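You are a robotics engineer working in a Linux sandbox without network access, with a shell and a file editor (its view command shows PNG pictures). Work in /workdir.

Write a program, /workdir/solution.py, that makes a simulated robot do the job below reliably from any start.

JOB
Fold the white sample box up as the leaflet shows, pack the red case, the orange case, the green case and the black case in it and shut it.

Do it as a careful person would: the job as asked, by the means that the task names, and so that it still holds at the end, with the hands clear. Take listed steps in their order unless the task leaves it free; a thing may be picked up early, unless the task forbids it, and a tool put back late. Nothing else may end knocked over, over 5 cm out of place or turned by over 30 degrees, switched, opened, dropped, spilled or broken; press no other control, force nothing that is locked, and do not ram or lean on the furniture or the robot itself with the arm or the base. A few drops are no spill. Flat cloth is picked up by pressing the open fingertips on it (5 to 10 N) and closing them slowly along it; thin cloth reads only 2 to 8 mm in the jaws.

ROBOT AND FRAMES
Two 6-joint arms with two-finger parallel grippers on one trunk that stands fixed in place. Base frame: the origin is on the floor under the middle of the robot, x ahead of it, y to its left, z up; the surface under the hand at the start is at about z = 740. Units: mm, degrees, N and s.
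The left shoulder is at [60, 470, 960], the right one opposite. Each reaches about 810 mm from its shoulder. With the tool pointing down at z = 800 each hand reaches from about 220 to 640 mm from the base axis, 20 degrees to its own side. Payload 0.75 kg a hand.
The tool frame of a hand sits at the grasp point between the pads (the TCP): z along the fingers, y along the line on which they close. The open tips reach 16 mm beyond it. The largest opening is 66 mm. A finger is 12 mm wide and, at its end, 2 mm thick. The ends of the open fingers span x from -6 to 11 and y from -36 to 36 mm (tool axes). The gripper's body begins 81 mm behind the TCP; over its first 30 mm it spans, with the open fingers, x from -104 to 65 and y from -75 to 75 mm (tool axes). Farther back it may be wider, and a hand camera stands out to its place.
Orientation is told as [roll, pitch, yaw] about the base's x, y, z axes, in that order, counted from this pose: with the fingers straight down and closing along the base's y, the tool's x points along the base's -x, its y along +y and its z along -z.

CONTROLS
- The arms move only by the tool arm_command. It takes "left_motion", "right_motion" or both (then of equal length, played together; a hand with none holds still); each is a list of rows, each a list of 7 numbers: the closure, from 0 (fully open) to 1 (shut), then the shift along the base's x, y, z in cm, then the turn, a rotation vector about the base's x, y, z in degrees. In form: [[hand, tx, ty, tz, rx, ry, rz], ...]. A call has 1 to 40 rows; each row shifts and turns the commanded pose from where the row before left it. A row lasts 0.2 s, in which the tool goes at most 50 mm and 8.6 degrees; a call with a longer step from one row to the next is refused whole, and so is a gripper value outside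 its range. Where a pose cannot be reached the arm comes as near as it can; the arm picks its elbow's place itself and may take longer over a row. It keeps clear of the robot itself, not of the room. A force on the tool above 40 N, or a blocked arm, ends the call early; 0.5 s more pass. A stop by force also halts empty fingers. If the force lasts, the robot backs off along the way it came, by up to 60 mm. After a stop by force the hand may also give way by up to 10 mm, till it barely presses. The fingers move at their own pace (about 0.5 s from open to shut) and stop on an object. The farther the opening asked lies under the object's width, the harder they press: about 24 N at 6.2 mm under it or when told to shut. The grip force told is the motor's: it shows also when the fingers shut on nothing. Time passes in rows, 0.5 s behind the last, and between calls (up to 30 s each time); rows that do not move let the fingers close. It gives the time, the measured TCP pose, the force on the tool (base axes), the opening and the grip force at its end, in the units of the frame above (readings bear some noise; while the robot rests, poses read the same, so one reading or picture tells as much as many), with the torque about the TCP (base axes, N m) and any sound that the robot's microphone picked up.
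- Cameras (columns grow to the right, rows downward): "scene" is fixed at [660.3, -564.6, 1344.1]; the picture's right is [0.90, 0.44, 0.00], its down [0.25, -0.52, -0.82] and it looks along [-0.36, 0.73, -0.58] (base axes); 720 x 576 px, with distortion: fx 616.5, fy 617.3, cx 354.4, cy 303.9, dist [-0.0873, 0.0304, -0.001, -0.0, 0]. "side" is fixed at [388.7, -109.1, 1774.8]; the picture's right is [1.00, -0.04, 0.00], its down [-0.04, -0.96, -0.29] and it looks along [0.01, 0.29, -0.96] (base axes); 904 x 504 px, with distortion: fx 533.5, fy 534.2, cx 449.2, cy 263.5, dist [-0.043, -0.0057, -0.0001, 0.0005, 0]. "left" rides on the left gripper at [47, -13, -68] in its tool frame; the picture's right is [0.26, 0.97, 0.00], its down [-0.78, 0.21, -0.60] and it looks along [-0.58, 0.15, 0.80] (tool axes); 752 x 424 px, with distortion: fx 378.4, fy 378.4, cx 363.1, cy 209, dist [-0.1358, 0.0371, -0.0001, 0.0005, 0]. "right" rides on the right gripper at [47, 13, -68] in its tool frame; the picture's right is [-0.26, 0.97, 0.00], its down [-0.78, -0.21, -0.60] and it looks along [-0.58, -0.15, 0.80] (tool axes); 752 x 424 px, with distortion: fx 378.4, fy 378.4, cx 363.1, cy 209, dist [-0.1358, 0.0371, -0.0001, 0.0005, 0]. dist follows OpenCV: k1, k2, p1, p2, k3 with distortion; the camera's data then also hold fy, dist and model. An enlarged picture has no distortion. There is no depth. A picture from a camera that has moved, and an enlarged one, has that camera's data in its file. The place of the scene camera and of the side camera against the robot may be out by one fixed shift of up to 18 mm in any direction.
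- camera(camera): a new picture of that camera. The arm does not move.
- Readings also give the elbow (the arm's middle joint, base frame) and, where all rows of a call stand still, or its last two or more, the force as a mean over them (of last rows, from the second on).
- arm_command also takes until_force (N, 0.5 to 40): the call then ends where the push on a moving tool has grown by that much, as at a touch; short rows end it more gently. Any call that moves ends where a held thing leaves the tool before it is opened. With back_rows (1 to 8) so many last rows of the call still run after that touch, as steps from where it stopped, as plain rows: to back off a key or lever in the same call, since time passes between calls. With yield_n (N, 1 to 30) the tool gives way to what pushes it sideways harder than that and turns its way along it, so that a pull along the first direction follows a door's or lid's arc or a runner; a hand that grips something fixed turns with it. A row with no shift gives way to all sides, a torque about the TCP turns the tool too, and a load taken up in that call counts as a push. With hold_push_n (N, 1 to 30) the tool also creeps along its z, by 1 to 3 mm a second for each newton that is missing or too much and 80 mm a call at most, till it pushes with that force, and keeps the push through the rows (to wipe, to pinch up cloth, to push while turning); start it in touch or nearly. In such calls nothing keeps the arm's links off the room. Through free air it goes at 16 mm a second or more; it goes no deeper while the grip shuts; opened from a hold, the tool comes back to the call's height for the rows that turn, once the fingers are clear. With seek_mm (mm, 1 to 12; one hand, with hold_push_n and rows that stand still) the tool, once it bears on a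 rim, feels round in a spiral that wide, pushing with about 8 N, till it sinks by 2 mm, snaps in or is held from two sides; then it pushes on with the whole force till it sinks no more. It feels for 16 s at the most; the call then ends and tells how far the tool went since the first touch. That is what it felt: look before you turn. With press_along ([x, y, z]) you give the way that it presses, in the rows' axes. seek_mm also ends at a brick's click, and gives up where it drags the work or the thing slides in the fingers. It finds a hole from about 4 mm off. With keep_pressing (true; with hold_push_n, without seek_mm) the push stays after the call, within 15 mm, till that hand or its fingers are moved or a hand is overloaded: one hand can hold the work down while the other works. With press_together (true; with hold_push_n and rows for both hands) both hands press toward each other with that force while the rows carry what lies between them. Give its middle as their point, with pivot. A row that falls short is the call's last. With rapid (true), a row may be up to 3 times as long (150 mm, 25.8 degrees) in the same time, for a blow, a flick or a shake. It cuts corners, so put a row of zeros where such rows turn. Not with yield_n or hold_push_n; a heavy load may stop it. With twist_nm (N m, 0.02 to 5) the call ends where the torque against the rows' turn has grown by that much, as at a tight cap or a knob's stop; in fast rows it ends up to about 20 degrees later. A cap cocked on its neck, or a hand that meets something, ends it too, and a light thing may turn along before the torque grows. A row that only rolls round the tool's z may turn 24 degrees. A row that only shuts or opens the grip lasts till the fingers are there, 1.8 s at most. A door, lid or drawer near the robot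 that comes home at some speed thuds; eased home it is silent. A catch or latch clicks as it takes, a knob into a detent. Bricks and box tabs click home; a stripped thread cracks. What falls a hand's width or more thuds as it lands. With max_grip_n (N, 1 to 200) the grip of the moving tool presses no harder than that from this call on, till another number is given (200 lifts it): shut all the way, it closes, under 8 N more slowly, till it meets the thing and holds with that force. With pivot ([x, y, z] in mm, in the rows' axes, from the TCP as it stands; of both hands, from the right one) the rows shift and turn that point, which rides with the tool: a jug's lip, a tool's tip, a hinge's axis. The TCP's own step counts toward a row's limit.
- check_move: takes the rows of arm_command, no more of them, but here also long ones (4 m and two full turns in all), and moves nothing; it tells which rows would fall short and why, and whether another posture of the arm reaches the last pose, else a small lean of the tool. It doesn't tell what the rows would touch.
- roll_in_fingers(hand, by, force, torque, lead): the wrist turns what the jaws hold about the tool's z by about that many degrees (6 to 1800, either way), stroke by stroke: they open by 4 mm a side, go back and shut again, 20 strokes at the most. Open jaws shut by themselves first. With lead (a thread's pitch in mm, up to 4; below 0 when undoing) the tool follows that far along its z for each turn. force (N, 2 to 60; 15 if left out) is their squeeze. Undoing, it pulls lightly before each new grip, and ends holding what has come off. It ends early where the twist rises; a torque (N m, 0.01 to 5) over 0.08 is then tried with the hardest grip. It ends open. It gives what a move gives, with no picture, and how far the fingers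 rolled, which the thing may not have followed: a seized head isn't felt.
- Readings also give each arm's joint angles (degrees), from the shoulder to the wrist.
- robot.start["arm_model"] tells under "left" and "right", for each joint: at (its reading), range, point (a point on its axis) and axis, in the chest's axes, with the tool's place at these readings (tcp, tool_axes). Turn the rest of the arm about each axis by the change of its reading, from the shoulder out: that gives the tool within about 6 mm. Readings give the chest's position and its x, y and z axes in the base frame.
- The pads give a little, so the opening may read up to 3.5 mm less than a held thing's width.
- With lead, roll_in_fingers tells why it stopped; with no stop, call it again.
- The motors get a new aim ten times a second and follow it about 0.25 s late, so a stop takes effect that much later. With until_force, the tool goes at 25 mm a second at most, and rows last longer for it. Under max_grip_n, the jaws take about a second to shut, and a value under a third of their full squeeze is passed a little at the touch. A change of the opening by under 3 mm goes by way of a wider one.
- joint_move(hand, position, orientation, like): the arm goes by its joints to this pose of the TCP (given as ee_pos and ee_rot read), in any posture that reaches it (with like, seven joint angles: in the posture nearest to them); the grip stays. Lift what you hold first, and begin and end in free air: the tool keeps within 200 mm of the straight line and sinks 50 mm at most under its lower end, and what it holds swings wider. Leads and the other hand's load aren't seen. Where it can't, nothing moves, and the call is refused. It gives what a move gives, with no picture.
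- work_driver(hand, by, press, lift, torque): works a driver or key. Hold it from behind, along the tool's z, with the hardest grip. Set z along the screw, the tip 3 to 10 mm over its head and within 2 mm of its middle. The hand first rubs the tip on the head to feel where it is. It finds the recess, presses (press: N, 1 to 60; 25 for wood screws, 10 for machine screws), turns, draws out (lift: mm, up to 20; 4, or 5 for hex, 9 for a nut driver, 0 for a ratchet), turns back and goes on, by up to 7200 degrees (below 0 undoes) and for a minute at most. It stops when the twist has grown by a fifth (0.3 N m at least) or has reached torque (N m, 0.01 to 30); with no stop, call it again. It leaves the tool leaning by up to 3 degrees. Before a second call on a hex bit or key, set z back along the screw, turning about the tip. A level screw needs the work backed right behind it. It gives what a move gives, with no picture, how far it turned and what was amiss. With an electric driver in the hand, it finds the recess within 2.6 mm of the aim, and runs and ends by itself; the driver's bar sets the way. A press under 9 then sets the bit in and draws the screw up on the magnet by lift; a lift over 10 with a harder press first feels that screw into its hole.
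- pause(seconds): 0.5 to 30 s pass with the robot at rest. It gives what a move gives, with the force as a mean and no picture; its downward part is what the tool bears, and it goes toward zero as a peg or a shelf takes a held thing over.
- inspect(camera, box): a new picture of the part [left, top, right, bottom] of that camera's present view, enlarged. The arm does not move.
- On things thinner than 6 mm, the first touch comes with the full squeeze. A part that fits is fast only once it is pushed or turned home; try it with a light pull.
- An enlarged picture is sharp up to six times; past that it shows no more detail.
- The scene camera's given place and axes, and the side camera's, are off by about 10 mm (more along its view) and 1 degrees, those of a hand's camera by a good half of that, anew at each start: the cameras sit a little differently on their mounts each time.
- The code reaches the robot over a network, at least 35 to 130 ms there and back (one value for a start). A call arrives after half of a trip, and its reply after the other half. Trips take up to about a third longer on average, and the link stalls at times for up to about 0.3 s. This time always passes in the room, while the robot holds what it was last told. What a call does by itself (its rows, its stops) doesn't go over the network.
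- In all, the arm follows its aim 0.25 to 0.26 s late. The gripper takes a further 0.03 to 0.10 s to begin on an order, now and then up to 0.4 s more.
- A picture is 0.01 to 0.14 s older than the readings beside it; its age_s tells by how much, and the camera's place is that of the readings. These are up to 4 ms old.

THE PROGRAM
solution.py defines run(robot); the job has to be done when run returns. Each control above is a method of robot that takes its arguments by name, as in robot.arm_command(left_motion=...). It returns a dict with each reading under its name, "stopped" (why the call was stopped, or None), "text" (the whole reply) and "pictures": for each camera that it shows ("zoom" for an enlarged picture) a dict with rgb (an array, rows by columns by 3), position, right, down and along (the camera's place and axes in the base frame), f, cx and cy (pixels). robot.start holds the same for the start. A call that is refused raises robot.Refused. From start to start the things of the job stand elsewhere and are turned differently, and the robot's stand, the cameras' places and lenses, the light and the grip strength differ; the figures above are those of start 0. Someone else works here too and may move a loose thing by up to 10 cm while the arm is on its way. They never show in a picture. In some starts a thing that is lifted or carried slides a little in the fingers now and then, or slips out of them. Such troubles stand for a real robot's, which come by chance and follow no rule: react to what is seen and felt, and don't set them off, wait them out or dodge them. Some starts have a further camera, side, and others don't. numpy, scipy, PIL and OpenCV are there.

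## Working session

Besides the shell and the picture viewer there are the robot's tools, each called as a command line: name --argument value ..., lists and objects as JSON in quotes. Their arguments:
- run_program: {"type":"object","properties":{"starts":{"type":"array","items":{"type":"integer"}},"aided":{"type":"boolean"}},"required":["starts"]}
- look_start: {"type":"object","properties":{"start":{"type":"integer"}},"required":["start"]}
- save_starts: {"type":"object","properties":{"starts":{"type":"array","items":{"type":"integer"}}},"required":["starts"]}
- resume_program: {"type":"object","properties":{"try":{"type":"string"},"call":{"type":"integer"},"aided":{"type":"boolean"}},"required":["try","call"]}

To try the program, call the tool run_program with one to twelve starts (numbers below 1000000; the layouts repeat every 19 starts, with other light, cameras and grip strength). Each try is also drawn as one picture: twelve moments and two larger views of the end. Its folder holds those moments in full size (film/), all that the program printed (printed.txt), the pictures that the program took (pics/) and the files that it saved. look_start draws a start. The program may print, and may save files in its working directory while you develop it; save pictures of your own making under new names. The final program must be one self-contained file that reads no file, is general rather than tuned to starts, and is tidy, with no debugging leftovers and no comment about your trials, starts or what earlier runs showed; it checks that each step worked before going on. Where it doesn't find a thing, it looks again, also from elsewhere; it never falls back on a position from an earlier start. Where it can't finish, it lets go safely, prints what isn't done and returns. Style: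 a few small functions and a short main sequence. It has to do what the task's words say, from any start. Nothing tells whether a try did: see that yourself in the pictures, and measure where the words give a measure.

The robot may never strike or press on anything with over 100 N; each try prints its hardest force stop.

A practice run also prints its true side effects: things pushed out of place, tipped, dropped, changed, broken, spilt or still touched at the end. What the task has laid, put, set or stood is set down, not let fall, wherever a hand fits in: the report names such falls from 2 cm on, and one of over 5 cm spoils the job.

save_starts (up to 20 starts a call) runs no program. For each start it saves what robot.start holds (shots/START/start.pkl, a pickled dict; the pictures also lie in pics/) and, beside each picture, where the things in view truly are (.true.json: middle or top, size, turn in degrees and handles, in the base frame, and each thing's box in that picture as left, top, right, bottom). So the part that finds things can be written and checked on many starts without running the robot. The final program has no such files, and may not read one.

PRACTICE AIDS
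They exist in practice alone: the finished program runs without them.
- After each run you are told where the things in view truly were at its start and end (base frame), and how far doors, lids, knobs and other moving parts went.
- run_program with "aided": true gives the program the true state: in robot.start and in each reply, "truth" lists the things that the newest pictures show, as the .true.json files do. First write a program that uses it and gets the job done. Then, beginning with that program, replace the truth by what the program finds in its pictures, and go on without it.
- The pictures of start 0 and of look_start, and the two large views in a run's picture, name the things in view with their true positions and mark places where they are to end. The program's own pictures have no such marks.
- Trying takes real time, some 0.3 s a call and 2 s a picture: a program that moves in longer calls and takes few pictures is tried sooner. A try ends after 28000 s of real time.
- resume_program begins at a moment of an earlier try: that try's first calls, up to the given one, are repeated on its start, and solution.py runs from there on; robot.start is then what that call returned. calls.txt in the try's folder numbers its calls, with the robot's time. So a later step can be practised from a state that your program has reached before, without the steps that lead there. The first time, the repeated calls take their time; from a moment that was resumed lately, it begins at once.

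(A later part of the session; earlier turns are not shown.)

```bash
cd /workdir && ls && wc -l src/*.py && cat build.sh && cat exp.py
```

```text
an.py
build.sh
c2.sh
cal13.pkl
cl.sh
dm.sh
e1.py
exp.py
fl.sh
geo.py
last.sh
lg.py
lib.py
mock.py
mont.py
pics
rect.py
runs
shots
solution.py
src
src_bak1
src_bak2
src_bak3
src_bak4
src_bak5
src_bak6
src_bak7
st.py
st2.py
start0
t1.py
t10.py
t11.py
t12.py
t13.py
t14.py
t2.py
t3.py
t4.py
t5.py
t6.py
t7.py
t8.py
t9.py
top.py
v
   80 src/a_geo.py
  276 src/b_arm.py
  115 src/c_box.py
  364 src/d_see.py
   88 src/dev.py
   26 src/dev0.py
  195 src/e_fold.py
  330 src/f_steps.py
  156 src/g_pack.py
  105 src/h_lid.py
   26 src/kin0.py
  111 src/model0.py
 1872 total
cat src/[a-k]_*.py src/dev.py ${1:-exp.py} > solution.py; python3 -c "import ast;ast.parse(open('solution.py').read())"
```

```bash
cd /workdir && cat src/a_geo.py src/b_arm.py src/c_box.py
```

```text
import contextlib
import functools
import itertools
import re

import cv2
import numpy as np
from scipy.optimize import linear_sum_assignment

X, Y, Z = np.eye(3)
DOWN = np.diag([-1., 1., -1.])


# ---------------------------------------------------------------- geometry
def turn(vector):
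    """Rotation matrix of a rotation vector in degrees."""
    return cv2.Rodrigues(np.radians(np.asarray(vector, float)))[0]


def turn_of(rotation):
    """Rotation vector in degrees of a rotation matrix."""
    return np.degrees(cv2.Rodrigues(np.ascontiguousarray(rotation))[0].ravel())


def frame(rotation=np.eye(3), origin=(0, 0, 0)):
    out = np.eye(4)
    out[:3, :3], out[:3, 3] = rotation, origin
    return out


def apply(pose, points):
    return np.asarray(points, float) @ pose[:3, :3].T + pose[:3, 3]


def about(point, vector):
    """Rigid turn by a rotation vector about a point."""
    rotation = turn(vector)
    return frame(rotation, point - rotation @ point)


def shifted(pose, shift):
    return frame(pose[:3, :3], pose[:3, 3] + shift)


def gap(a, b):
    """Shift and turn that lead from pose a to pose b."""
    return np.r_[b[:3, 3] - a[:3, 3], turn_of(b[:3, :3] @ a[:3, :3].T)]


def advance(pose, step):
    return frame(turn(step[3:]) @ pose[:3, :3], pose[:3, 3] + step[:3])


def unit(v):
    return v / (np.linalg.norm(v, axis=-1, keepdims=True) + 1e-12)


def wrap(angle):
    return (angle + 180) % 360 - 180


def sin(angle):
    return np.sin(np.radians(angle))


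def cos(angle):
    return np.cos(np.radians(angle))


def heading(v):
    return np.degrees(np.arctan2(v[1], v[0]))


def hand_pose(point, along, across):
    """Hand at a point, its fingers pointing along one direction and closing along another."""
    z = unit(np.asarray(along, float))
    y = unit(across - z * (z @ across))
    return frame(np.array([np.cross(y, z), y, z]).T, point)


# ---------------------------------------------------------------- arms
UPPER, FORE, HAND, KINK = 305.94, 300., 200., 11.31
OPEN = 66.
TABLE = 740.
CLEAR = TABLE + 95                          # fingertips this high pass over every fold of the open box
TIP = frame(origin=(2.7, 0, 16.5))          # middle of the fingertips' edges in the tool frame
LOW = np.array([-170, -95, 22, -168, 8, -168])
HIGH = np.array([170, 66, 170, 168, 121, 168])
SOFTNESS = np.array([.5, .17, .19, 1.5, .7, 1.5])      # degrees per N m
BEAM = np.array([(-200, -600, 870), (200, 600, 912)])  # corners of the trunk's cross-beam
HULL = np.array([point for block in (                   # points on fingers, rail, motor, camera and wrist
    [(-14, 12), (-25, 25), (-60, -40)], [(-25, 20), (-75, 75), (-127, -85)], [(-107, -25), (-32, 32), (-160, -97)],
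    [(25, 68), (-35, 35), (-115, -72)], [(-35, 35), (-35, 35), (-240, -127)])
    for point in itertools.product(*(np.linspace(*span, 4) for span in block))])
ARM_SIGMA = np.r_[.7, 1, 1, 2.5, 2.5, 2.5, .1, .2, 3, 3, 3, 7, 7, 12, .6, .6, .6]


def links(shoulder, q):
    """Joint points, joint axes and tool pose of an arm at joint angles q."""
    waist = turn(Z * q[0])
    fore = waist @ turn(Y * (q[1] + q[2]))
    rolled = fore @ turn(Z * q[3])
    tool = rolled @ turn(Y * q[4]) @ turn(Z * q[5])
    elbow = shoulder + UPPER * waist @ [sin(q[1] + KINK), 0, cos(q[1] + KINK)]
    wrist = elbow + FORE * fore[:, 2]
    points = np.array([shoulder, shoulder, elbow, wrist, wrist, wrist])
    axes = np.array([Z, waist[:, 1], waist[:, 1], fore[:, 2], rolled[:, 1], tool[:, 2]])
    return points, axes, frame(tool, wrist + HAND * tool[:, 2])


def solve_joints(shoulder, tool):
    """Joint angles for a tool pose; beyond its reach the arm comes out straight."""
    w = tool[:3, 3] - HAND * tool[:3, 2] - shoulder
    d = np.clip(np.linalg.norm(w), 50, UPPER + FORE - .01)
    slope = heading([w[2], np.hypot(w[0], w[1])])
    upper = slope - np.degrees(np.arccos((UPPER ** 2 + d * d - FORE ** 2) / (2 * UPPER * d)))
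    fore = slope + np.degrees(np.arccos((FORE ** 2 + d * d - UPPER ** 2) / (2 * FORE * d)))
    m = (turn(Z * heading(w)) @ turn(Y * fore)).T @ tool[:3, :3]
    return np.array([heading(w), upper - KINK, fore - upper + KINK, heading(m[:, 2]),
                     np.degrees(np.arccos(np.clip(m[2, 2], -1, 1))), heading([-m[2, 0], m[2, 1]])])


def weight_torques(q):
    """Rough torque of the arm's own weight about each joint."""
    points, axes, tool = links(np.zeros(3), q)
    masses = np.array([points[2], points[3], apply(tool, [-15, 0, -110])])
    carried = np.array([[0, 0, 0], [.9, .5, .8], [0, .5, .8], [0, 0, .8], [0, 0, .8], [0, 0, .8]])
    lever = carried @ masses - carried.sum(1)[:, None] * points
    return np.einsum('ij,ij->i', axes, np.cross(lever, -Z)) / 100


def giving(shoulder, q, force):
    """How far each joint gives way when the fingertips push with this force."""
    points, axes, tool = links(shoulder, q)
    return SOFTNESS * (np.cross(axes, apply(tool, TIP[:3, 3]) - points) @ force) / 1000


class Failed(Exception):
    """A step of the job did not work."""


class Arm:
    """One arm: its calibrated fingertip pose, and moves that allow for sag and friction."""

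    def __init__(self, robot, side, errors):
        self.robot, self.side, self.errors = robot, side, errors
        self.sign = 1 if side == 'left' else -1
        self.shoulder = np.array([60., 470. * self.sign, 960.])
        self.servo = np.array([[0, 0, .25, 0], [0, .2, .4, .1], [0, .15, .3, .08],
                               [0, .9, .35, 0], [0, .25, .35, 0], [0, .8, .35, 0]])
        self.servo_cov = np.array([np.diag([.3, g, .15, h]) ** 2 for g, h in
                                   [(0, 0), (.07, .03), (.1, .04), (.4, .1), (.3, .1), (.8, .1)]])
        self.read(robot.start)
        self.mount = np.linalg.inv(self.reading) @ camera_pose(robot.start['pictures'][side])
        self.way, self.grip, self.partner = np.zeros(6), OPEN, None
        self.resync()

    def read(self, reply):
        roll, pitch, yaw = reply[self.side + '_ee_rot']
        rotation = turn(Z * yaw) @ turn(Y * pitch) @ turn(X * roll) @ DOWN
        self.reading = frame(rotation, reply[self.side + '_ee_pos'])
        self.q = solve_joints(self.shoulder, self.reading)
        self.joints, self.width = list(reply[self.side + '_joint angles']), reply[self.side + '_gripper_width']
        self.squeeze = reply[self.side + '_gripper_force']
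        self.force = np.array(reply[self.side + '_contact_force'])

    def resync(self):
        """Take the arm's aim to be the one that would hold it where it is."""
        self.way, self.goal, self.push, self.adrift = np.zeros(6), self.q, np.zeros(3), True
        self.aim = links(self.shoulder, self.q - self.lag(self.q, self.way))[2]

    def reset_aim(self):
        """A stop leaves the aim only roughly known; in free air, set it anew."""
        m = self.aim[:3, :3] @ DOWN
        angles = [heading(m[2, :0:-1]), -np.degrees(np.arcsin(m[2, 0])), heading(m[:, 0])]
        with contextlib.suppress(self.robot.Refused):
            self.read(self.robot.joint_move(hand=self.side, position=self.aim[:3, 3].tolist(),
                                            orientation=list(map(float, angles)), like=self.joints))
            self.adrift = False

    def true_tool(self, q, errors=None):
        e = self.errors if errors is None else errors
        bent = q + e[:6] + np.r_[0, e[6:8], 0, 0, 0] * weight_torques(q)
        return shifted(links(self.shoulder, bent)[2], e[8:11])

    def true_mount(self, errors=None):
        e = self.errors if errors is None else errors
        return self.mount @ frame(turn(e[14:17]), e[11:14])

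    @property
    def tip(self):
        return self.true_tool(self.q) @ TIP

    def joints_for(self, tip):
        e = self.errors
        q = solve_joints(self.shoulder, shifted(tip @ np.linalg.inv(TIP), -e[8:11])) - e[:6]
        return q - np.r_[0, e[6:8], 0, 0, 0] * weight_torques(q)

    def slack(self, tip):
        """How far in degrees the joints stay from their limits at this fingertip pose."""
        q = self.joints_for(tip)
        return min((q - LOW).min(), (HIGH - q).min())

    def ease(self, tips):
        """How well these fingertip poses keep off the joints' limits, full stretch, the trunk and the table.
        Below zero they do not."""
        def margins(tip):
            hull, wrist = apply(tip, HULL), apply(tip, -Z * (HAND + TIP[2, 3]))
            return self.slack(tip), (598 - np.linalg.norm(wrist - self.shoulder)) / 4, \
                np.linalg.norm(hull - np.clip(hull, *BEAM), axis=1).min() / 3 - 5, (hull[:, 2].min() - TABLE - 8) / 2

        leaps = abs(np.diff([self.joints_for(tip) for tip in tips], axis=0)).max(initial=0)
        return min(np.min([margins(tip) for tip in tips]), 180 - leaps)

    def viewing(self, pose, point, distance):
        """The pose, shifted so that the hand's camera sees a point from this far, just beyond the fingertips."""
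        camera = pose @ np.linalg.inv(TIP) @ self.true_mount()
        pose = shifted(pose, point - camera[:3, 3] - distance * unit(camera[:3, 2] - .25 * camera[:3, 1]))
        return shifted(pose, Z * max(CLEAR - pose[2, 3], 0))

    def lag_terms(self, q, way):
        load = weight_torques(q)
        return np.c_[np.ones(6), load, -way, -way * abs(load)]

    def lag(self, q, way):
        """How far each joint stays off its aim after moving the given way."""
        return (self.lag_terms(q, way) * self.servo).sum(1)

    def learn(self, moved):
        seen = wrap(self.q - solve_joints(self.shoulder, self.aim)) - self.lag(self.q, self.way)
        for j, h in enumerate(self.lag_terms(self.q, self.way)):
            if moved[j] and abs(seen[j]) < 2.5 and not self.adrift:
                cov = self.servo_cov[j] + np.diag([.08, 0, .03, 0]) ** 2
                gain = cov @ h / (h @ cov @ h + .15 ** 2)
                self.servo[j] += gain * seen[j]
                self.servo_cov[j] = cov - np.outer(gain, h @ cov)

    def rows_for(self, path, grips, pushes):
        """Command rows that carry the joints along a path, and the point of the path that each row aims at."""
        rows, aims, last = [], [], self.goal.copy()
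        for k, (q, grip, push) in enumerate(zip(path, grips, pushes)):
            moving = abs(q - last) > .12
            self.way = np.where(moving, np.sign(q - last), self.way)
            last, give = np.where(moving, q, last), giving(self.shoulder, q, push)
            self.way[1:3] = np.where(abs(give) > .15, np.sign(give), self.way)[1:3]
            rows += self.rows_to(q - self.lag(q, self.way) + give, grip)
            aims += [k] * (len(rows) - len(aims))
        self.goal, self.push = path[-1], pushes[-1]
        return rows, aims

    def rows_to(self, joints, grip):
        aim = links(self.shoulder, joints)[2]
        step, self.aim = gap(self.aim, aim), aim
        self.grip = grip
        count = int(max(np.linalg.norm(step[:3]) / 49, np.linalg.norm(step[3:]) / 8.4)) + 1
        row = np.r_[np.clip(1 - grip / OPEN, 0, 1), step[:3] / 10 / count, step[3:] / count]
        return [row.tolist()] * count

    def send(self, rows, **options):
        """Play the rows; gives the row at which something left the fingers, if it did."""
        for first in range(0, len(rows), 40):
            self.reply = self.robot.arm_command(**{self.side + '_motion': rows[first:first + 40]}, **options)
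            self.read(self.reply)
            stop = self.reply['stopped']
            if stop:
                for arm in (self, self.partner):
                    arm.read(self.reply)
                    arm.resync()
                if 'left the tool' not in stop:
                    raise Failed(f'the {self.side} arm was {stop}')
                row = re.search(r'row (\d+)', stop)
                return first + int(row[1]) - 1 if row else min(first + 40, len(rows)) - 1

    def follow(self, tips, grip=None, speed=100., push=(0, 0, 0), free=True, **options):
        """Lead the fingertips through poses along straight lines, at about this many mm a second."""
        widths = np.broadcast_to(self.grip if grip is None else grip, len(tips))
        path, grips, pushes, force = [], [], [], self.push
        pose, width = self.true_tool(self.goal) @ TIP, self.grip if np.ndim(grip) else widths[0]
        for tip, end_width, end_force in zip(tips, widths, np.broadcast_to(push, (len(tips), 3))):
            step = gap(pose, tip)
            count = int(np.ceil(max(np.linalg.norm(step[:3]), 4 * np.linalg.norm(step[3:]), .1,
                                    np.linalg.norm(end_force - force), abs(end_width - width)) / (speed * .2)))
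            for share in np.arange(1, count + 1) / count:
                path.append(self.joints_for(advance(pose, step * share)))
                grips.append(width + (end_width - width) * share)
                pushes.append(force + (end_force - force) * share)
            pose, width, force = tip, end_width, end_force
        self.run(path, grips, pushes, free and not np.any(pushes), **options)

    def run(self, path, grips, pushes, free, **options):
        if (np.array(path) < LOW - 4).any() or (np.array(path) > HIGH + 4).any():
            raise Failed(f'the {self.side} arm cannot reach that far')
        before = self.q
        rows, aims = self.rows_for(path, grips, pushes)
        row = self.send(rows, **options)
        if row is not None:
            rest = max(aims[row], 1) if len(path) > 1 else 0
            self.run(path[rest:], grips[rest:], pushes[rest:], False, **options)
        elif free:
            recent = path[-1] - ([before] + path)[max(len(path) - 4, 0)]
            self.learn((recent * self.way > .4) & ((self.q - before) * self.way > .3))

    def swing(self, tip, grip=None, clear=CLEAR):
        """Go to a pose through free air: up over the box, across with all joints turning evenly, and down."""
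        def above(pose):
            return self.joints_for(shifted(pose, Z * max(clear - pose[2, 3], 0) * far))

        here = self.true_tool(self.goal) @ TIP
        far = np.linalg.norm(gap(here, tip) * [1, 1, 0, 1, 1, 1]) > 22
        stops, path, grips = [self.goal, above(here), above(tip), self.joints_for(tip)], [], []
        for leg, (start, end) in enumerate(zip(stops, stops[1:])):
            travel = gap(links(self.shoulder, start)[2], links(self.shoulder, end)[2])
            count = np.ceil(max(np.linalg.norm(travel[:3]) / 36, abs(end - start).max() / 10,
                                np.linalg.norm(travel[3:]) / 7.2, .1 * (leg == 1)) - .01)
            for share in np.arange(1, count + 1) / count:
                q = start + (end - start) * share
                pose = self.true_tool(q) @ TIP
                path.append(above(pose) if leg == 1 and pose[2, 3] < clear - 3 else q)
                grips.append(self.grip if grip is None or leg == 0 else grip)
        self.run(path, grips, np.zeros((len(path), 3)), True)
        if self.adrift:
            self.reset_aim()

    def settle(self, tip, within=1.2, tries=4):
        """Correct what friction left over until the fingertips are at the pose."""
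        goal = self.joints_for(tip)
        for _ in range(tries):
            left = gap(self.tip, tip)
            if np.linalg.norm(left[:3]) < within and np.linalg.norm(left[3:]) < 1.5:
                break
            short, aim = goal - self.q, solve_joints(self.shoulder, self.aim)
            moving = abs(short) > [.06, .07, .07, .2, .15, .4]
            way = np.where(moving, np.sign(short), self.way)
            reverse = self.lag(goal, self.way) - self.lag(goal, way)
            self.way, before = way, self.q
            self.send(self.rows_to(aim + short * moving + .8 * reverse, self.grip))
            self.learn((self.q - before) * way > .3)
        self.goal = goal if abs(goal - self.q).max() < .5 else self.q

    def go(self, tip, grip=None, speed=120., within=1.2):
        self.follow([tip], grip, speed)
        self.settle(tip, within)

    def retreat(self):
        """Open the fingers where they are and rise."""
        for _ in range(3):
            with contextlib.suppress(Failed):
                self.follow([shifted(self.tip, Z * 2)], min(self.width + 16, OPEN), free=False, max_grip_n=200)
                return self.follow([shifted(self.tip, Z * max(CLEAR - self.tip[2, 3], 5))], free=False)

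    def park(self):
        pose = hand_pose((320, 420 * self.sign, 950), -Z, Y)
        if np.linalg.norm(gap(self.tip, pose)) > 30:
            self.swing(pose, OPEN)


# ---------------------------------------------------------------- the box: panels of the flat blank, in mm
# The box frame sits in the middle of the bottom: x across, y toward the lid, z up.
HALF = 1.5                                  # half the card's thickness


def mirror(points):
    return [(-x, y) for x, y in points][::-1]


def both(points):
    return points + mirror(points)


SIDE = [(86.5, -66), (129.3, -66), (129.3, 66), (86.5, 66)]
FRONT_EAR = [(90, -65.7), (90, -120.9), (117.3, -120.9), (127.1, -101.5), (127.1, -65.7)]
BACK_EAR = [(127.1, 65.7), (127.1, 97), (117.3, 116.6), (90, 116.6), (90, 65.7)]
WING = [(81.8, 119.3), (88.5, 120.6), (95.5, 125.3), (102, 132), (110, 144.5), (116.4, 157.2), (116.4, 220.3),
        (81.8, 233.8)]
PANELS = {  # name: parent, point on the crease, axis of the crease, outline
    'bottom': (None, (0, 0), (0, 0), both([(86.5, -69), (86.5, 69)])),
    'side+': ('bottom', (86.5, 0), (0, -1), SIDE),
    'side-': ('bottom', (-86.5, 0), (0, 1), mirror(SIDE)),
    'front ear+': ('side+', (108, -65.7), (-1, 0), FRONT_EAR),
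    'front ear-': ('side-', (-108, -65.7), (-1, 0), mirror(FRONT_EAR)),
    'back ear+': ('side+', (108, 65.7), (1, 0), BACK_EAR),
    'back ear-': ('side-', (-108, 65.7), (1, 0), mirror(BACK_EAR)),
    'front': ('bottom', (0, -69), (-1, 0), both([(87.7, -112.5), (87.7, -69)])),
    'rim': ('front', (0, -112.1), (-1, 0), both([(83, -118.8), (83.3, -112.1)])),
    'inner': ('rim', (0, -118.8), (-1, 0), both([(80.4, -159.2), (83, -118.8)])),
    'back': ('bottom', (0, 69), (1, 0), both([(86, 69), (86, 112.3)])),
    'lid': ('back', (0, 112.1), (1, 0), both([(82, 112.1), (82, 240)])),
    'wing+': ('lid', (81.8, 186), (0, -1), WING),
    'wing-': ('lid', (-81.8, 186), (0, 1), mirror(WING)),
    'flap': ('lid', (0, 239.8), (1, 0), both([(77, 239.8), (64.7, 275.3)])),
}
NAMES = list(PANELS)
CUT_EDGES = {
    'side+': SIDE, 'front ear+': FRONT_EAR, 'back ear+': BACK_EAR, 'wing+': WING,
    'front': [(87.7, -112.5), (87.7, -74)],
    'inner': [(0, -159.2), (30, -159.2), (32, -162.3), (63, -162.3), (65, -159.2), (80.4, -159.2), (83, -119)],
    'back': [(86, 69), (86, 112.3)],
    'flap': [(77, 240.5), (64.7, 275.3), (0, 275.3)],
    'bottom': [(29, -64.7), (29, -59.4), (66, -59.4), (66, -64.7), (29, -64.7)],
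}


def points_along(line, spacing):
    """Evenly spaced points on a polyline, each with the line's direction."""
    out = []
    for a, b in zip(np.array(line[:-1], float), np.array(line[1:], float)):
        count = int(round((np.linalg.norm(b - a) - 1.5) / spacing))
        out += [np.r_[a + (b - a) * (k + .5) / count, unit(b - a)] for k in range(count)]
    return out


def ancestry(name):
    return [] if name == 'bottom' else ancestry(PANELS[name][0]) + [name]


EDGES = np.array([np.r_[NAMES.index(panel), point] for name, line in CUT_EDGES.items()
                  for panel, cut in ((name, line), (name.replace('+', '-'), mirror(line)))
                  for point in points_along(cut, 3.)])
CARRIED_BY = np.array([[crease in ancestry(name) for crease in NAMES[1:]] for name in NAMES])


def crease(name):
    """Point on a panel's crease and the crease's axis, in the flat blank."""
    return np.r_[PANELS[name][1], 0.], np.r_[PANELS[name][2], 0.]


def panel_frames(pose, angles):
    frames = [pose]
    for name, angle in zip(NAMES[1:], angles):
        point, axis = crease(name)
        frames.append(frames[NAMES.index(PANELS[name][0])] @ about(point, axis * angle))
    return np.array(frames)


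def hidden(frames, eye, points, owners):
    """Which points some other panel hides from the eye."""
    out = np.zeros(len(points), bool)
    for k, name in enumerate(NAMES):
        back = np.linalg.inv(frames[k])
        e, p, outline = apply(back, eye), apply(back, points), np.array(PANELS[name][3])
        face = np.sign(e[2]) * HALF
        share = (e[2] - face) / (e[2] - p[:, 2] + 1e-9)
        offset = (e[:2] + share[:, None] * (p[:, :2] - e[:2]))[:, None] - outline
        side = unit(np.roll(outline, -1, 0) - outline)
        inside = (offset[..., 1] * side[:, 0] - offset[..., 0] * side[:, 1]).min(1) > -1
        out |= inside & (share > 0) & ((p[:, 2] - face) * np.sign(e[2]) < -.7) & (owners != k)
    return out


def box_edges(frames, camera):
    """Visible points on the cut edges: panel, place, direction along the edge, direction off the card."""
    k, eye = EDGES[:, 0].astype(int), camera[:3, 3]
    face = HALF * np.sign(np.einsum('ij,ij->i', eye - frames[:, :3, 3], frames[:, :3, 2]))[k]
    points = np.einsum('nij,nj->ni', frames[k, :3, :3], np.c_[EDGES[:, 1:3], face]) + frames[k, :3, 3]
    along = np.einsum('nij,nj->ni', frames[k, :3, :2], EDGES[:, 3:5])
    outward = np.cross(along, frames[k, :3, 2])
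    seen = ~hidden(frames, eye, points, k) & ((points - eye) @ camera[:3, 2] > 20)
    return k[seen], points[seen], along[seen], outward[seen]


def finger_edges(width):
    """Points on the fingers' outlines in the tool frame: place, direction along, direction into the finger."""
    near, far = np.array([7.7, .6, 16.5]), np.array([-2.3, 0, 16.5])
    lines = [([far, near - .6 * Y], 1., -Z + .3 * Y), ([near, near + [7.6, 18.8, -40]], 2., -X - Y),
             ([far, far + [-14.8, 4, -40]], 2., X + Y)]
    out = np.array([np.r_[p, inward] for line, spacing, inward in lines for p in points_along(line, spacing)])
    out[:, 1] += width / 2
    out = np.r_[out, out * np.tile([1, -1, 1], 3)]
    return out[:, :3], out[:, 3:6], out[:, 6:]
```

```bash
cd /workdir && cat src/d_see.py
```

```text
# ---------------------------------------------------------------- seeing
SURE = .55                                  # share of the box's edges that a picture must confirm


def camera_pose(picture):
    return frame(np.array([picture['right'], picture['down'], picture['along']]).T, picture['position'])


def project(picture, camera, points):
    p = (np.asarray(points) - camera[:3, 3]) @ camera[:3, :3]
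    depth = np.maximum(p[..., 2], 1e-3)
    x, y = p[..., 0] / depth, p[..., 1] / depth
    k1, k2, p1, p2, k3 = picture.get('dist', np.zeros(5))
    r = np.minimum(x * x + y * y, 3)
    scale = 1 + r * (k1 + r * (k2 + r * k3))
    u = x * scale + 2 * p1 * x * y + p2 * (r + 2 * x * x)
    v = y * scale + 2 * p2 * x * y + p1 * (r + 2 * y * y)
    return np.stack([picture['f'] * u + picture['cx'], picture.get('fy', picture['f']) * v + picture['cy']], -1)


def sample(image, pixels):
    pixels = np.clip(pixels, -9, 9999).astype('f4')
    return cv2.remap(image, pixels[..., 0], pixels[..., 1], cv2.INTER_LINEAR, borderMode=cv2.BORDER_REPLICATE)


def disc(size):
    return cv2.getStructuringElement(cv2.MORPH_ELLIPSE, (size, size))


class View:
    """A picture prepared for finding the card's edges."""

    def __init__(self, name, picture):
        self.name, self.picture = name, picture
        rgb = picture['rgb'].astype('f4')
        blue = cv2.GaussianBlur(rgb[..., 2], (0, 0), .8)
        top = np.percentile(blue, 97)
        self.white = blue / top
        self.bright = cv2.GaussianBlur(rgb.max(2), (0, 0), .8) / top
        dark = cv2.morphologyEx((self.bright < .36).astype('u1'), cv2.MORPH_OPEN, disc(13))
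        self.robot = cv2.dilate(dark, disc(9))

    def normals(self, camera, points, along, outward):
        """Pixels of edge points, the edges' normals there, and pixels moved along them per mm in x, y, z."""
        pixels = project(self.picture, camera, points)
        slopes = np.stack([project(self.picture, camera, points + e * .1) - pixels for e in np.eye(3)], 2) * 10
        tangent = unit(np.einsum('nij,nj->ni', slopes, along))
        normal = np.c_[tangent[:, 1], -tangent[:, 0]]
        normal *= np.sign(np.einsum('ni,nij,nj->n', normal, slopes, outward))[:, None]
        return pixels, normal, np.einsum('ni,nij->nj', normal, slopes)

    def inside(self, pixels):
        return ((pixels > 3) & (pixels < np.array(self.white.shape[::-1]) - 4)).all(-1)

    def clear(self, pixels):
        """Which pixels lie in the picture and off the robot."""
        rows = pixels if pixels.ndim == 3 else np.r_[pixels, [[0, 0]]][None]
        return self.inside(pixels) & (sample(self.robot, rows) == 0).ravel()[:pixels[..., 0].size].reshape(pixels.shape[:-1])

    def steps(self, pixels, normal, reach, fingers=False):
        """Distance along each normal to the likeliest step from light to dark, and its height (0 for none)."""
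        span = np.arange(-np.ceil(reach.max()) - 2, np.ceil(reach.max()) + 2.1, .5)
        line = pixels[:, None] + normal[:, None] * span[:, None]
        value = sample(np.minimum(self.bright, .6) if fingers else self.white, line)
        drop, span, rows = value[:, :-4] - value[:, 4:], span[2:-2], np.arange(len(pixels))
        drop = drop * (self.inside(line) if fingers else self.clear(line))[:, 2:-2]
        nearness = np.where(abs(span) <= reach[:, None], 1 - .5 * (span / reach[:, None]) ** 2, 0)
        best = np.clip(np.argmax((np.minimum(drop, .22) + .05 * drop) * nearness, 1), 2, len(span) - 3)
        for _ in range(3):
            uphill = np.sign(drop[rows, best + 1] - drop[rows, best - 1]).astype(int)
            best = np.clip(best + uphill * (drop[rows, best + uphill] > drop[rows, best]), 2, len(span) - 3)
        a, b, c = (drop[rows, best + k] for k in (-1, 0, 1))
        offset = span[best] + .25 * np.clip((a - c) / (a - 2 * b + c - 1e-9), -2, 2)
        return offset, b * ((b > .07) & (a > 0) & (c > 0) & (abs(offset) < reach + 1))


def level_grid(centre, reach, height, step):
    """Points on a level plane round a centre; rows run along x and columns along y."""
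    span = np.arange(-reach, reach + step / 2, step)
    return np.stack(np.meshgrid(centre[0] + span, centre[1] + span, [height], indexing='ij'), -1)[:, :, 0]


def slot(name):
    """Where a crease's angle sits in the state."""
    return 5 + NAMES.index(name)


def carried(owners, creases):
    """Which of these panels turn with any of the creases."""
    return CARRIED_BY[owners][:, [NAMES.index(name) - 1 for name in creases]].any(1)


class World:
    """Joint estimate of the box's pose, its crease angles and the errors of arms and cameras."""
    POSE, ANGLES = slice(0, 6), slice(6, 20)
    ERRORS = {'left': slice(20, 37), 'right': slice(37, 54), 'scene': slice(54, 60), 'side': slice(60, 66)}

    def __init__(self, robot):
        self.robot = robot
        self.state = np.zeros(66)
        fixed = [12, 12, 20, 1, 1, 1]
        self.cov = np.diag(np.r_[np.zeros(20), ARM_SIGMA, ARM_SIGMA, fixed, fixed] ** 2)
        self.arms = {side: Arm(robot, side, self.state[self.ERRORS[side]]) for side in ('left', 'right')}
        self.arms['left'].partner, self.arms['right'].partner = self.arms['right'], self.arms['left']
        self.misses = {name: 0 for name in ('scene', 'side') if name in robot.start['pictures']}
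        self.calibrated, self.cases, self.table, self.station = [], {}, None, None

    def box(self, state=None):
        s = self.state if state is None else state
        return frame(turn(Z * s[5]), s[:3])

    def frames(self, state=None):
        s = self.state if state is None else state
        return panel_frames(self.box(s), s[self.ANGLES])

    def corners(self):
        return np.concatenate([apply(pose, np.c_[outline, np.zeros(len(outline))])
                               for pose, (*_, outline) in zip(self.frames(), PANELS.values())])

    def angle(self, name):
        return self.state[slot(name)]

    def expect(self, name, angle, sigma):
        k = slot(name)
        self.state[k], self.cov[k], self.cov[:, k] = angle, 0, 0
        self.cov[k, k] = sigma ** 2

    def doubt(self, sigma, *names):
        for name in names:
            self.expect(name, self.angle(name), sigma)

    def loosen(self, shift, spin):
        """Allow for the box having slid on the table."""
        self.cov[[0, 1, 5], [0, 1, 5]] += np.array([shift, shift, spin]) ** 2
        k = 6 + np.flatnonzero(CARRIED_BY[1:] @ (abs(self.state[self.ANGLES]) > 3))
        self.cov[k, k] += 1.2 ** 2

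    def place(self, x, y, yaw):
        self.state[self.POSE] = x, y, TABLE + HALF, 0, 0, yaw

    def view(self, name, points=None, margin=0.):
        """A new picture; from a fixed camera, an enlarged one of the place round these points."""
        if name in self.arms:
            k = np.arange(66)[self.ERRORS[name]][:11]
            self.cov[k, k] += np.r_[.03, .03, .03, .08, .08, .08, 0, 0, .3, .3, .3] ** 2
        elif points is not None:
            whole = self.robot.start['pictures'][name]
            size = np.array(whole['rgb'].shape[1::-1])
            around = np.concatenate([points + margin * way for way in (X, -X, Y, -Y)])
            pixels = np.clip(project(whole, self.camera(name, whole), around), 0, size)
            half = size * np.clip(np.ptp(pixels, axis=0) / size / 2, .09, .5).max()
            middle = np.clip((pixels.min(0) + pixels.max(0)) / 2, half, size - half)
            part = [int(round(v)) for v in np.r_[middle - half, middle + half]]
            return View(name, self.robot.inspect(camera=name, box=part)['pictures']['zoom'])
        return View(name, self.robot.camera(camera=name)['pictures'][name])

    def camera(self, name, picture, state=None):
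        errors = (self.state if state is None else state)[self.ERRORS[name]]
        if name not in self.arms:
            return camera_pose(picture) @ frame(turn(errors[3:]), errors[:3])
        arm = self.arms[name]
        q = solve_joints(arm.shoulder, camera_pose(picture) @ np.linalg.inv(arm.mount))
        return arm.true_tool(q, errors) @ arm.true_mount(errors)

    def pixels(self, view, points):
        return project(view.picture, self.camera(view.name, view.picture), points)

    def pose_slopes(self, pose_of, part):
        """How a pose shifts and turns with each number of one part of the state."""
        pose, slopes = pose_of(self.state), np.zeros((6, 66))
        for k in range(66)[part]:
            slopes[:, k] = gap(pose, pose_of(self.state + .05 * (np.arange(66) == k))) / .05
        return slopes

    @staticmethod
    def rigid_rows(slope, points, centre):
        return np.c_[slope, np.radians(np.cross(points - centre, slope))]

    def card_rows(self, view, state, camera, slopes):
        """Pixels and normals of the visible card edges, and how they move with the state."""
        frames = self.frames(state)
        owners, points, along, outward = box_edges(frames, camera)
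        pixels, normal, slope = view.normals(camera, points, along, outward)
        rows = -self.rigid_rows(slope, points, camera[:3, 3]) @ slopes
        rows[:, self.POSE] = self.rigid_rows(slope, points, state[:3])
        for k, panel in enumerate(NAMES[1:]):
            point, axis = crease(panel)
            moment = np.radians(np.cross(points - apply(frames[k + 1], point), slope))
            rows[:, 6 + k] = moment @ frames[k + 1][:3, :3] @ axis * CARRIED_BY[owners, k]
        keep = view.clear(pixels)
        return pixels[keep], normal[keep], rows[keep], owners[keep]

    def finger_rows(self, view, state, mount, slopes):
        points, along, inward = finger_edges(self.arms[view.name].width)
        pixels, normal, slope = view.normals(mount, points, along, inward)
        rows, keep = -self.rigid_rows(slope, points, mount[:3, 3]) @ slopes, view.inside(pixels)
        return pixels[keep], normal[keep], rows[keep], np.zeros(keep.sum(), int)

    def fit(self, view, state, widest, skip=(), fingers=False):
        """Pull the estimate onto the edges in a picture; gives state, covariance, and hit and panel per edge point."""
        def camera(s):
            return self.arms[view.name].true_mount(s[part]) if fingers else self.camera(view.name, view.picture, s)

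        part = self.ERRORS[view.name]
        slopes = self.pose_slopes(camera, part)
        for limit in [r for r in (45, 45, 30, 30, 20, 20, 14, 10, 7, 5, 3, 3) if r <= widest]:
            edges = (self.finger_rows if fingers else self.card_rows)(view, state, camera(state), slopes)
            pixels, normal, rows, owners = (values[~carried(edges[3], skip)] for values in edges)
            if len(pixels) < 12:
                return self.state.copy(), self.cov, np.zeros(0, bool), np.zeros(0, int)
            reach = np.minimum(3 + 2.5 * np.sqrt(np.einsum('ij,ij->i', rows @ self.cov, rows)), limit)
            offset, height = view.steps(pixels, normal, reach, fingers)
            target, miss = offset + rows @ (state - self.state), offset * .5
            for _ in range(4):
                weight = (height > 0) / (1 + (miss / (reach / 4)) ** 2) / (1 + reach / 3) ** 2
                cov = np.linalg.solve(np.eye(66) + self.cov @ ((rows.T * weight) @ rows), self.cov)
                change = cov @ (rows.T @ (weight * target))
                miss = target - rows @ change
            state = self.state + change
        return state, (cov + cov.T) / 2, (height > 0) & (abs(miss) < 1.3), owners

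    def search(self, view, shift, spin, skip):
        """The few poses of the box, this near to the present one, whose edges best match the picture."""
        camera, step = self.camera(view.name, view.picture), 3 if shift < 60 else 5
        owners, points, _, outward = box_edges(self.frames(), camera)
        chosen, eye, count = np.flatnonzero(~carried(owners, skip))[::step - 1], camera[:3, 3], int(shift / step)
        grid = level_grid(self.state, shift + 350, TABLE + 3, step)
        pixels = self.pixels(view, grid)
        white = np.where(view.clear(pixels), sample(view.white, pixels), np.float32('nan'))
        windows, found = np.lib.stride_tricks.sliding_window_view(white, (2 * count + 1,) * 2), []
        for yaw in np.arange(-spin, spin + 1, 2.5):
            sides = []
            for probe in (-step - .5, step + .5):
                rays = apply(about(self.state[:3], Z * yaw), points[chosen] + outward[chosen] * probe) - eye
                cells = (eye + rays * (TABLE + 3 - eye[2]) / rays[:, 2:] - grid[0, 0])[:, :2] / step - count
                sides.append(windows[tuple(np.clip(cells.round(), 0, len(windows) - 1).astype(int).T)])
            score = np.nansum(np.clip(sides[0] - sides[1], 0, .25) - .08, 0)
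            found.append((score.max(), yaw, *(np.array(divmod(score.argmax(), len(score))) - count) * step))
        peaks = sorted(f for k, f in enumerate(found) if f == max(found[max(k - 2, 0):k + 3]))[-3:]
        return [self.state + np.r_[x, y, 0, 0, 0, yaw, np.zeros(60)]
                for score, yaw, x, y in peaks if score >= min(peaks[-1][0], .7 * peaks[-1][0])]

    def likeliest(self, view, state, guesses):
        """The two guesses at some crease angles whose edges show best in the picture."""
        camera, scores = self.camera(view.name, view.picture, state), []
        for guess in guesses:
            owners, *edges = box_edges(self.frames(self.guessed(state, guess)), camera)
            pixels, normal, _ = view.normals(camera, *edges)
            keep = carried(owners, guess) & view.clear(pixels)
            heights = view.steps(pixels[keep], normal[keep], np.full(keep.sum(), 2.5))[1] if keep.any() else 0
            scores.append(np.sum(np.minimum(heights, .25) - .06))
        peaks = [k for k in np.argsort(scores) if scores[k] == max(scores[max(k - 2, 0):k + 3])]
        return [guesses[k] for k in peaks[-2:]]

    @staticmethod
    def guessed(state, guess):
        out = state.copy()
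        out[[slot(name) for name in guess]] = list(guess.values())
        return out

    def look(self, view, guesses=({},), shift=0, spin=0, widest=14):
        """Update the estimate from a picture, seeking the box this far round its place and trying guesses at some
        crease angles. Tells whether its edges were found."""
        before, fits, loose = (self.state.copy(), self.cov.copy()), [], guesses[0]
        if shift:
            self.loosen(shift / 2, spin / 2)
        starts = self.search(view, shift, spin, loose) if shift else [before[0]]
        if loose:
            poses = [self.fit(view, start, widest, loose) for start in starts]
            starts = [max(poses, key=lambda fit: fit[2].sum() - .5 * len(fit[2]))[0]]
        for guess in self.likeliest(view, starts[0], guesses) if loose else guesses:
            for panel, angle in guess.items():
                self.expect(panel, angle, 5)
            for start in starts:
                state, cov, hits, owners = self.fit(view, self.guessed(start, guess), widest)
                own = hits[carried(owners, loose)] if loose else hits
                share = min(hits.sum() / max(len(hits), 40 + shift), own.sum() / max(len(own), 24) + .15)
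                fits.append((hits.sum() - .5 * len(hits) + 30 * (share > SURE), share, state, cov))
        _, share, state, cov = max(fits, key=lambda fit: fit[0])
        DEBUG(self, view, state, share)  #D
        self.state[:], self.cov = (state, cov) if share > SURE else before
        return share > SURE

    def aim(self, arm, point, distance=250., spin=0., lean=(0, 0)):
        """Point a hand's camera at a point, leaning the hand outward as far as its reach needs."""
        outward, poses = turn(Z * heading(point - arm.shoulder)), []
        for far in np.arange(0, 1.5, .25):
            pose = hand_pose(Z * 0, outward @ [lean[0] + far * .7, lean[1], -1], outward @ turn(Z * spin / (1 + far)) @ Y)
            poses.append(arm.viewing(pose, point, distance + 60 * far))
        arm.swing(max(poses, key=lambda pose: min(arm.slack(pose), 2)), OPEN)

    def calibrate(self, arm):
        """Learn where a hand and its camera truly are by looking at the box from several sides."""
        views, good = [(270, 0, (0, 0)), (220, 50, (.1, .5)), (220, -50, (.1, -.5)), (200, 0, (-.2, 0)), (200, 90, (.6, 0))], 0
        for distance, spin, lean in views:
            self.aim(arm, apply(self.box(), (0, -10, 0)), distance, spin, lean)
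            view = self.view(arm.side)
            if not good:
                state, cov, hits, _ = self.fit(view, self.state.copy(), 45, fingers=True)
                if hits.sum() > .45 * max(len(hits), 30):
                    self.state[:], self.cov = state, cov
            good += good and self.look(view, widest=45) or self.look(view, shift=57, spin=12, widest=45) or \
                self.look(view, shift=140, spin=30, widest=45)
        log('calibrated', good, arm.errors)  #D
        if good < 3:
            raise Failed(f'the {arm.side} camera did not find the box')
        self.calibrated.append(arm)

    def track(self, arm, guesses=({},), shift=27, spin=12):
        """Find the box anew after touching it: with a fixed camera if one sees it, and then with the hand's."""
        middle = np.r_[np.mean([PANELS[name][1] for name in guesses[0]] or [(0, 0)], 0) * .8, 15]
        for patience, turned in ((2, 0), (9, 40), (9, -40)):
            for name in sorted(self.misses, key=self.misses.get):
                if self.misses[name] < patience:
                    if self.look(self.view(name, self.corners(), shift), guesses, shift, spin):
                        self.misses[name] = 0
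                        self.look(self.view(arm.side), widest=20)
                        return
                    self.misses[name] += 1
            self.aim(arm, apply(self.box(), middle), 225 + shift, turned)
            if self.look(self.view(arm.side), guesses, shift, spin, 20):
                return
            shift, spin = 130, 45
        raise Failed('the box was lost from sight')


# ---------------------------------------------------------------- the table and the cases
CASE, LABEL = (46., 17.), (34., 22.)        # a case's width and height, and its label's sides
COLOURS = {'red': (.67, .28, .23), 'orange': (.93, .57, .25), 'green': (.34, .62, .45), 'black': (.25, .22, .21)}
WORKSPACE = np.array([450., 0., TABLE])


def tint(paint):
    """Hue and brightness of a paint, given as a share of the label's white."""
    return np.r_[(paint - paint.mean()) / (np.linalg.norm(paint - paint.mean()) + .1), paint.max()]


def cases_in(world, view, centre=WORKSPACE, reach=560, top=TABLE + CASE[1]):
    """The cases in a picture, found by their white labels: colour -> pose on the table."""
    grid, found = level_grid(centre, reach, top, 1.), []
    pixels = world.pixels(view, grid)
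    rgb = sample(view.picture['rgb'], pixels).astype('f4') * view.inside(pixels)[..., None]
    pale = cv2.morphologyEx(rgb.min(2), cv2.MORPH_CLOSE, disc(3))
    for level in np.linspace(.4, .85, 10) * pale.max():
        for outline in cv2.findContours((pale > level).astype('u1'), cv2.RETR_LIST, cv2.CHAIN_APPROX_SIMPLE)[0]:
            (column, row), sides, angle = cv2.minAreaRect(outline)
            misfit = np.hypot(max(sides) - LABEL[0], min(sides) - LABEL[1])
            if misfit > 7 or cv2.contourArea(cv2.convexHull(outline)) < .82 * np.prod(sides):
                continue
            pose = frame(turn(Z * (90 * (sides[0] > sides[1]) - angle)), grid[0, 0] * [1, 1, 0] + [row, column, TABLE])
            ring, label = (apply(pose, [(x, y * s, 0) for x in np.linspace(-14, 14, 8) for s in (-1, 1)]) for y in (17, 8))
            ring, label = (sample(rgb, (points - grid[0, 0])[None, :, 1::-1])[0] for points in (ring, label))
            white = np.percentile(label, 70, axis=0) + 1
            paint = np.median(ring, 0) / white
            misfit += 25 * (ring / white).std(0).mean() + 20 * max(paint.min() - .45, 0)
            if misfit < 8 and paint.min() < .65:
                found.append((misfit, pose, paint))
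    found.sort(key=lambda case: case[0])
    found = [case for k, case in enumerate(found) if all(np.linalg.norm((case[1] - other[1])[:3, 3]) > 30 for other in found[:k])]
    PAINTS(found)  #D
    unlike = np.array([[np.linalg.norm(tint(paint) - tint(np.array(usual))) for *_, paint in found] for usual in COLOURS.values()])
    return {list(COLOURS)[i]: found[k][1] for i, k in zip(*linear_sum_assignment(np.minimum(unlike, .3))) if unlike[i, k] < .3}
```

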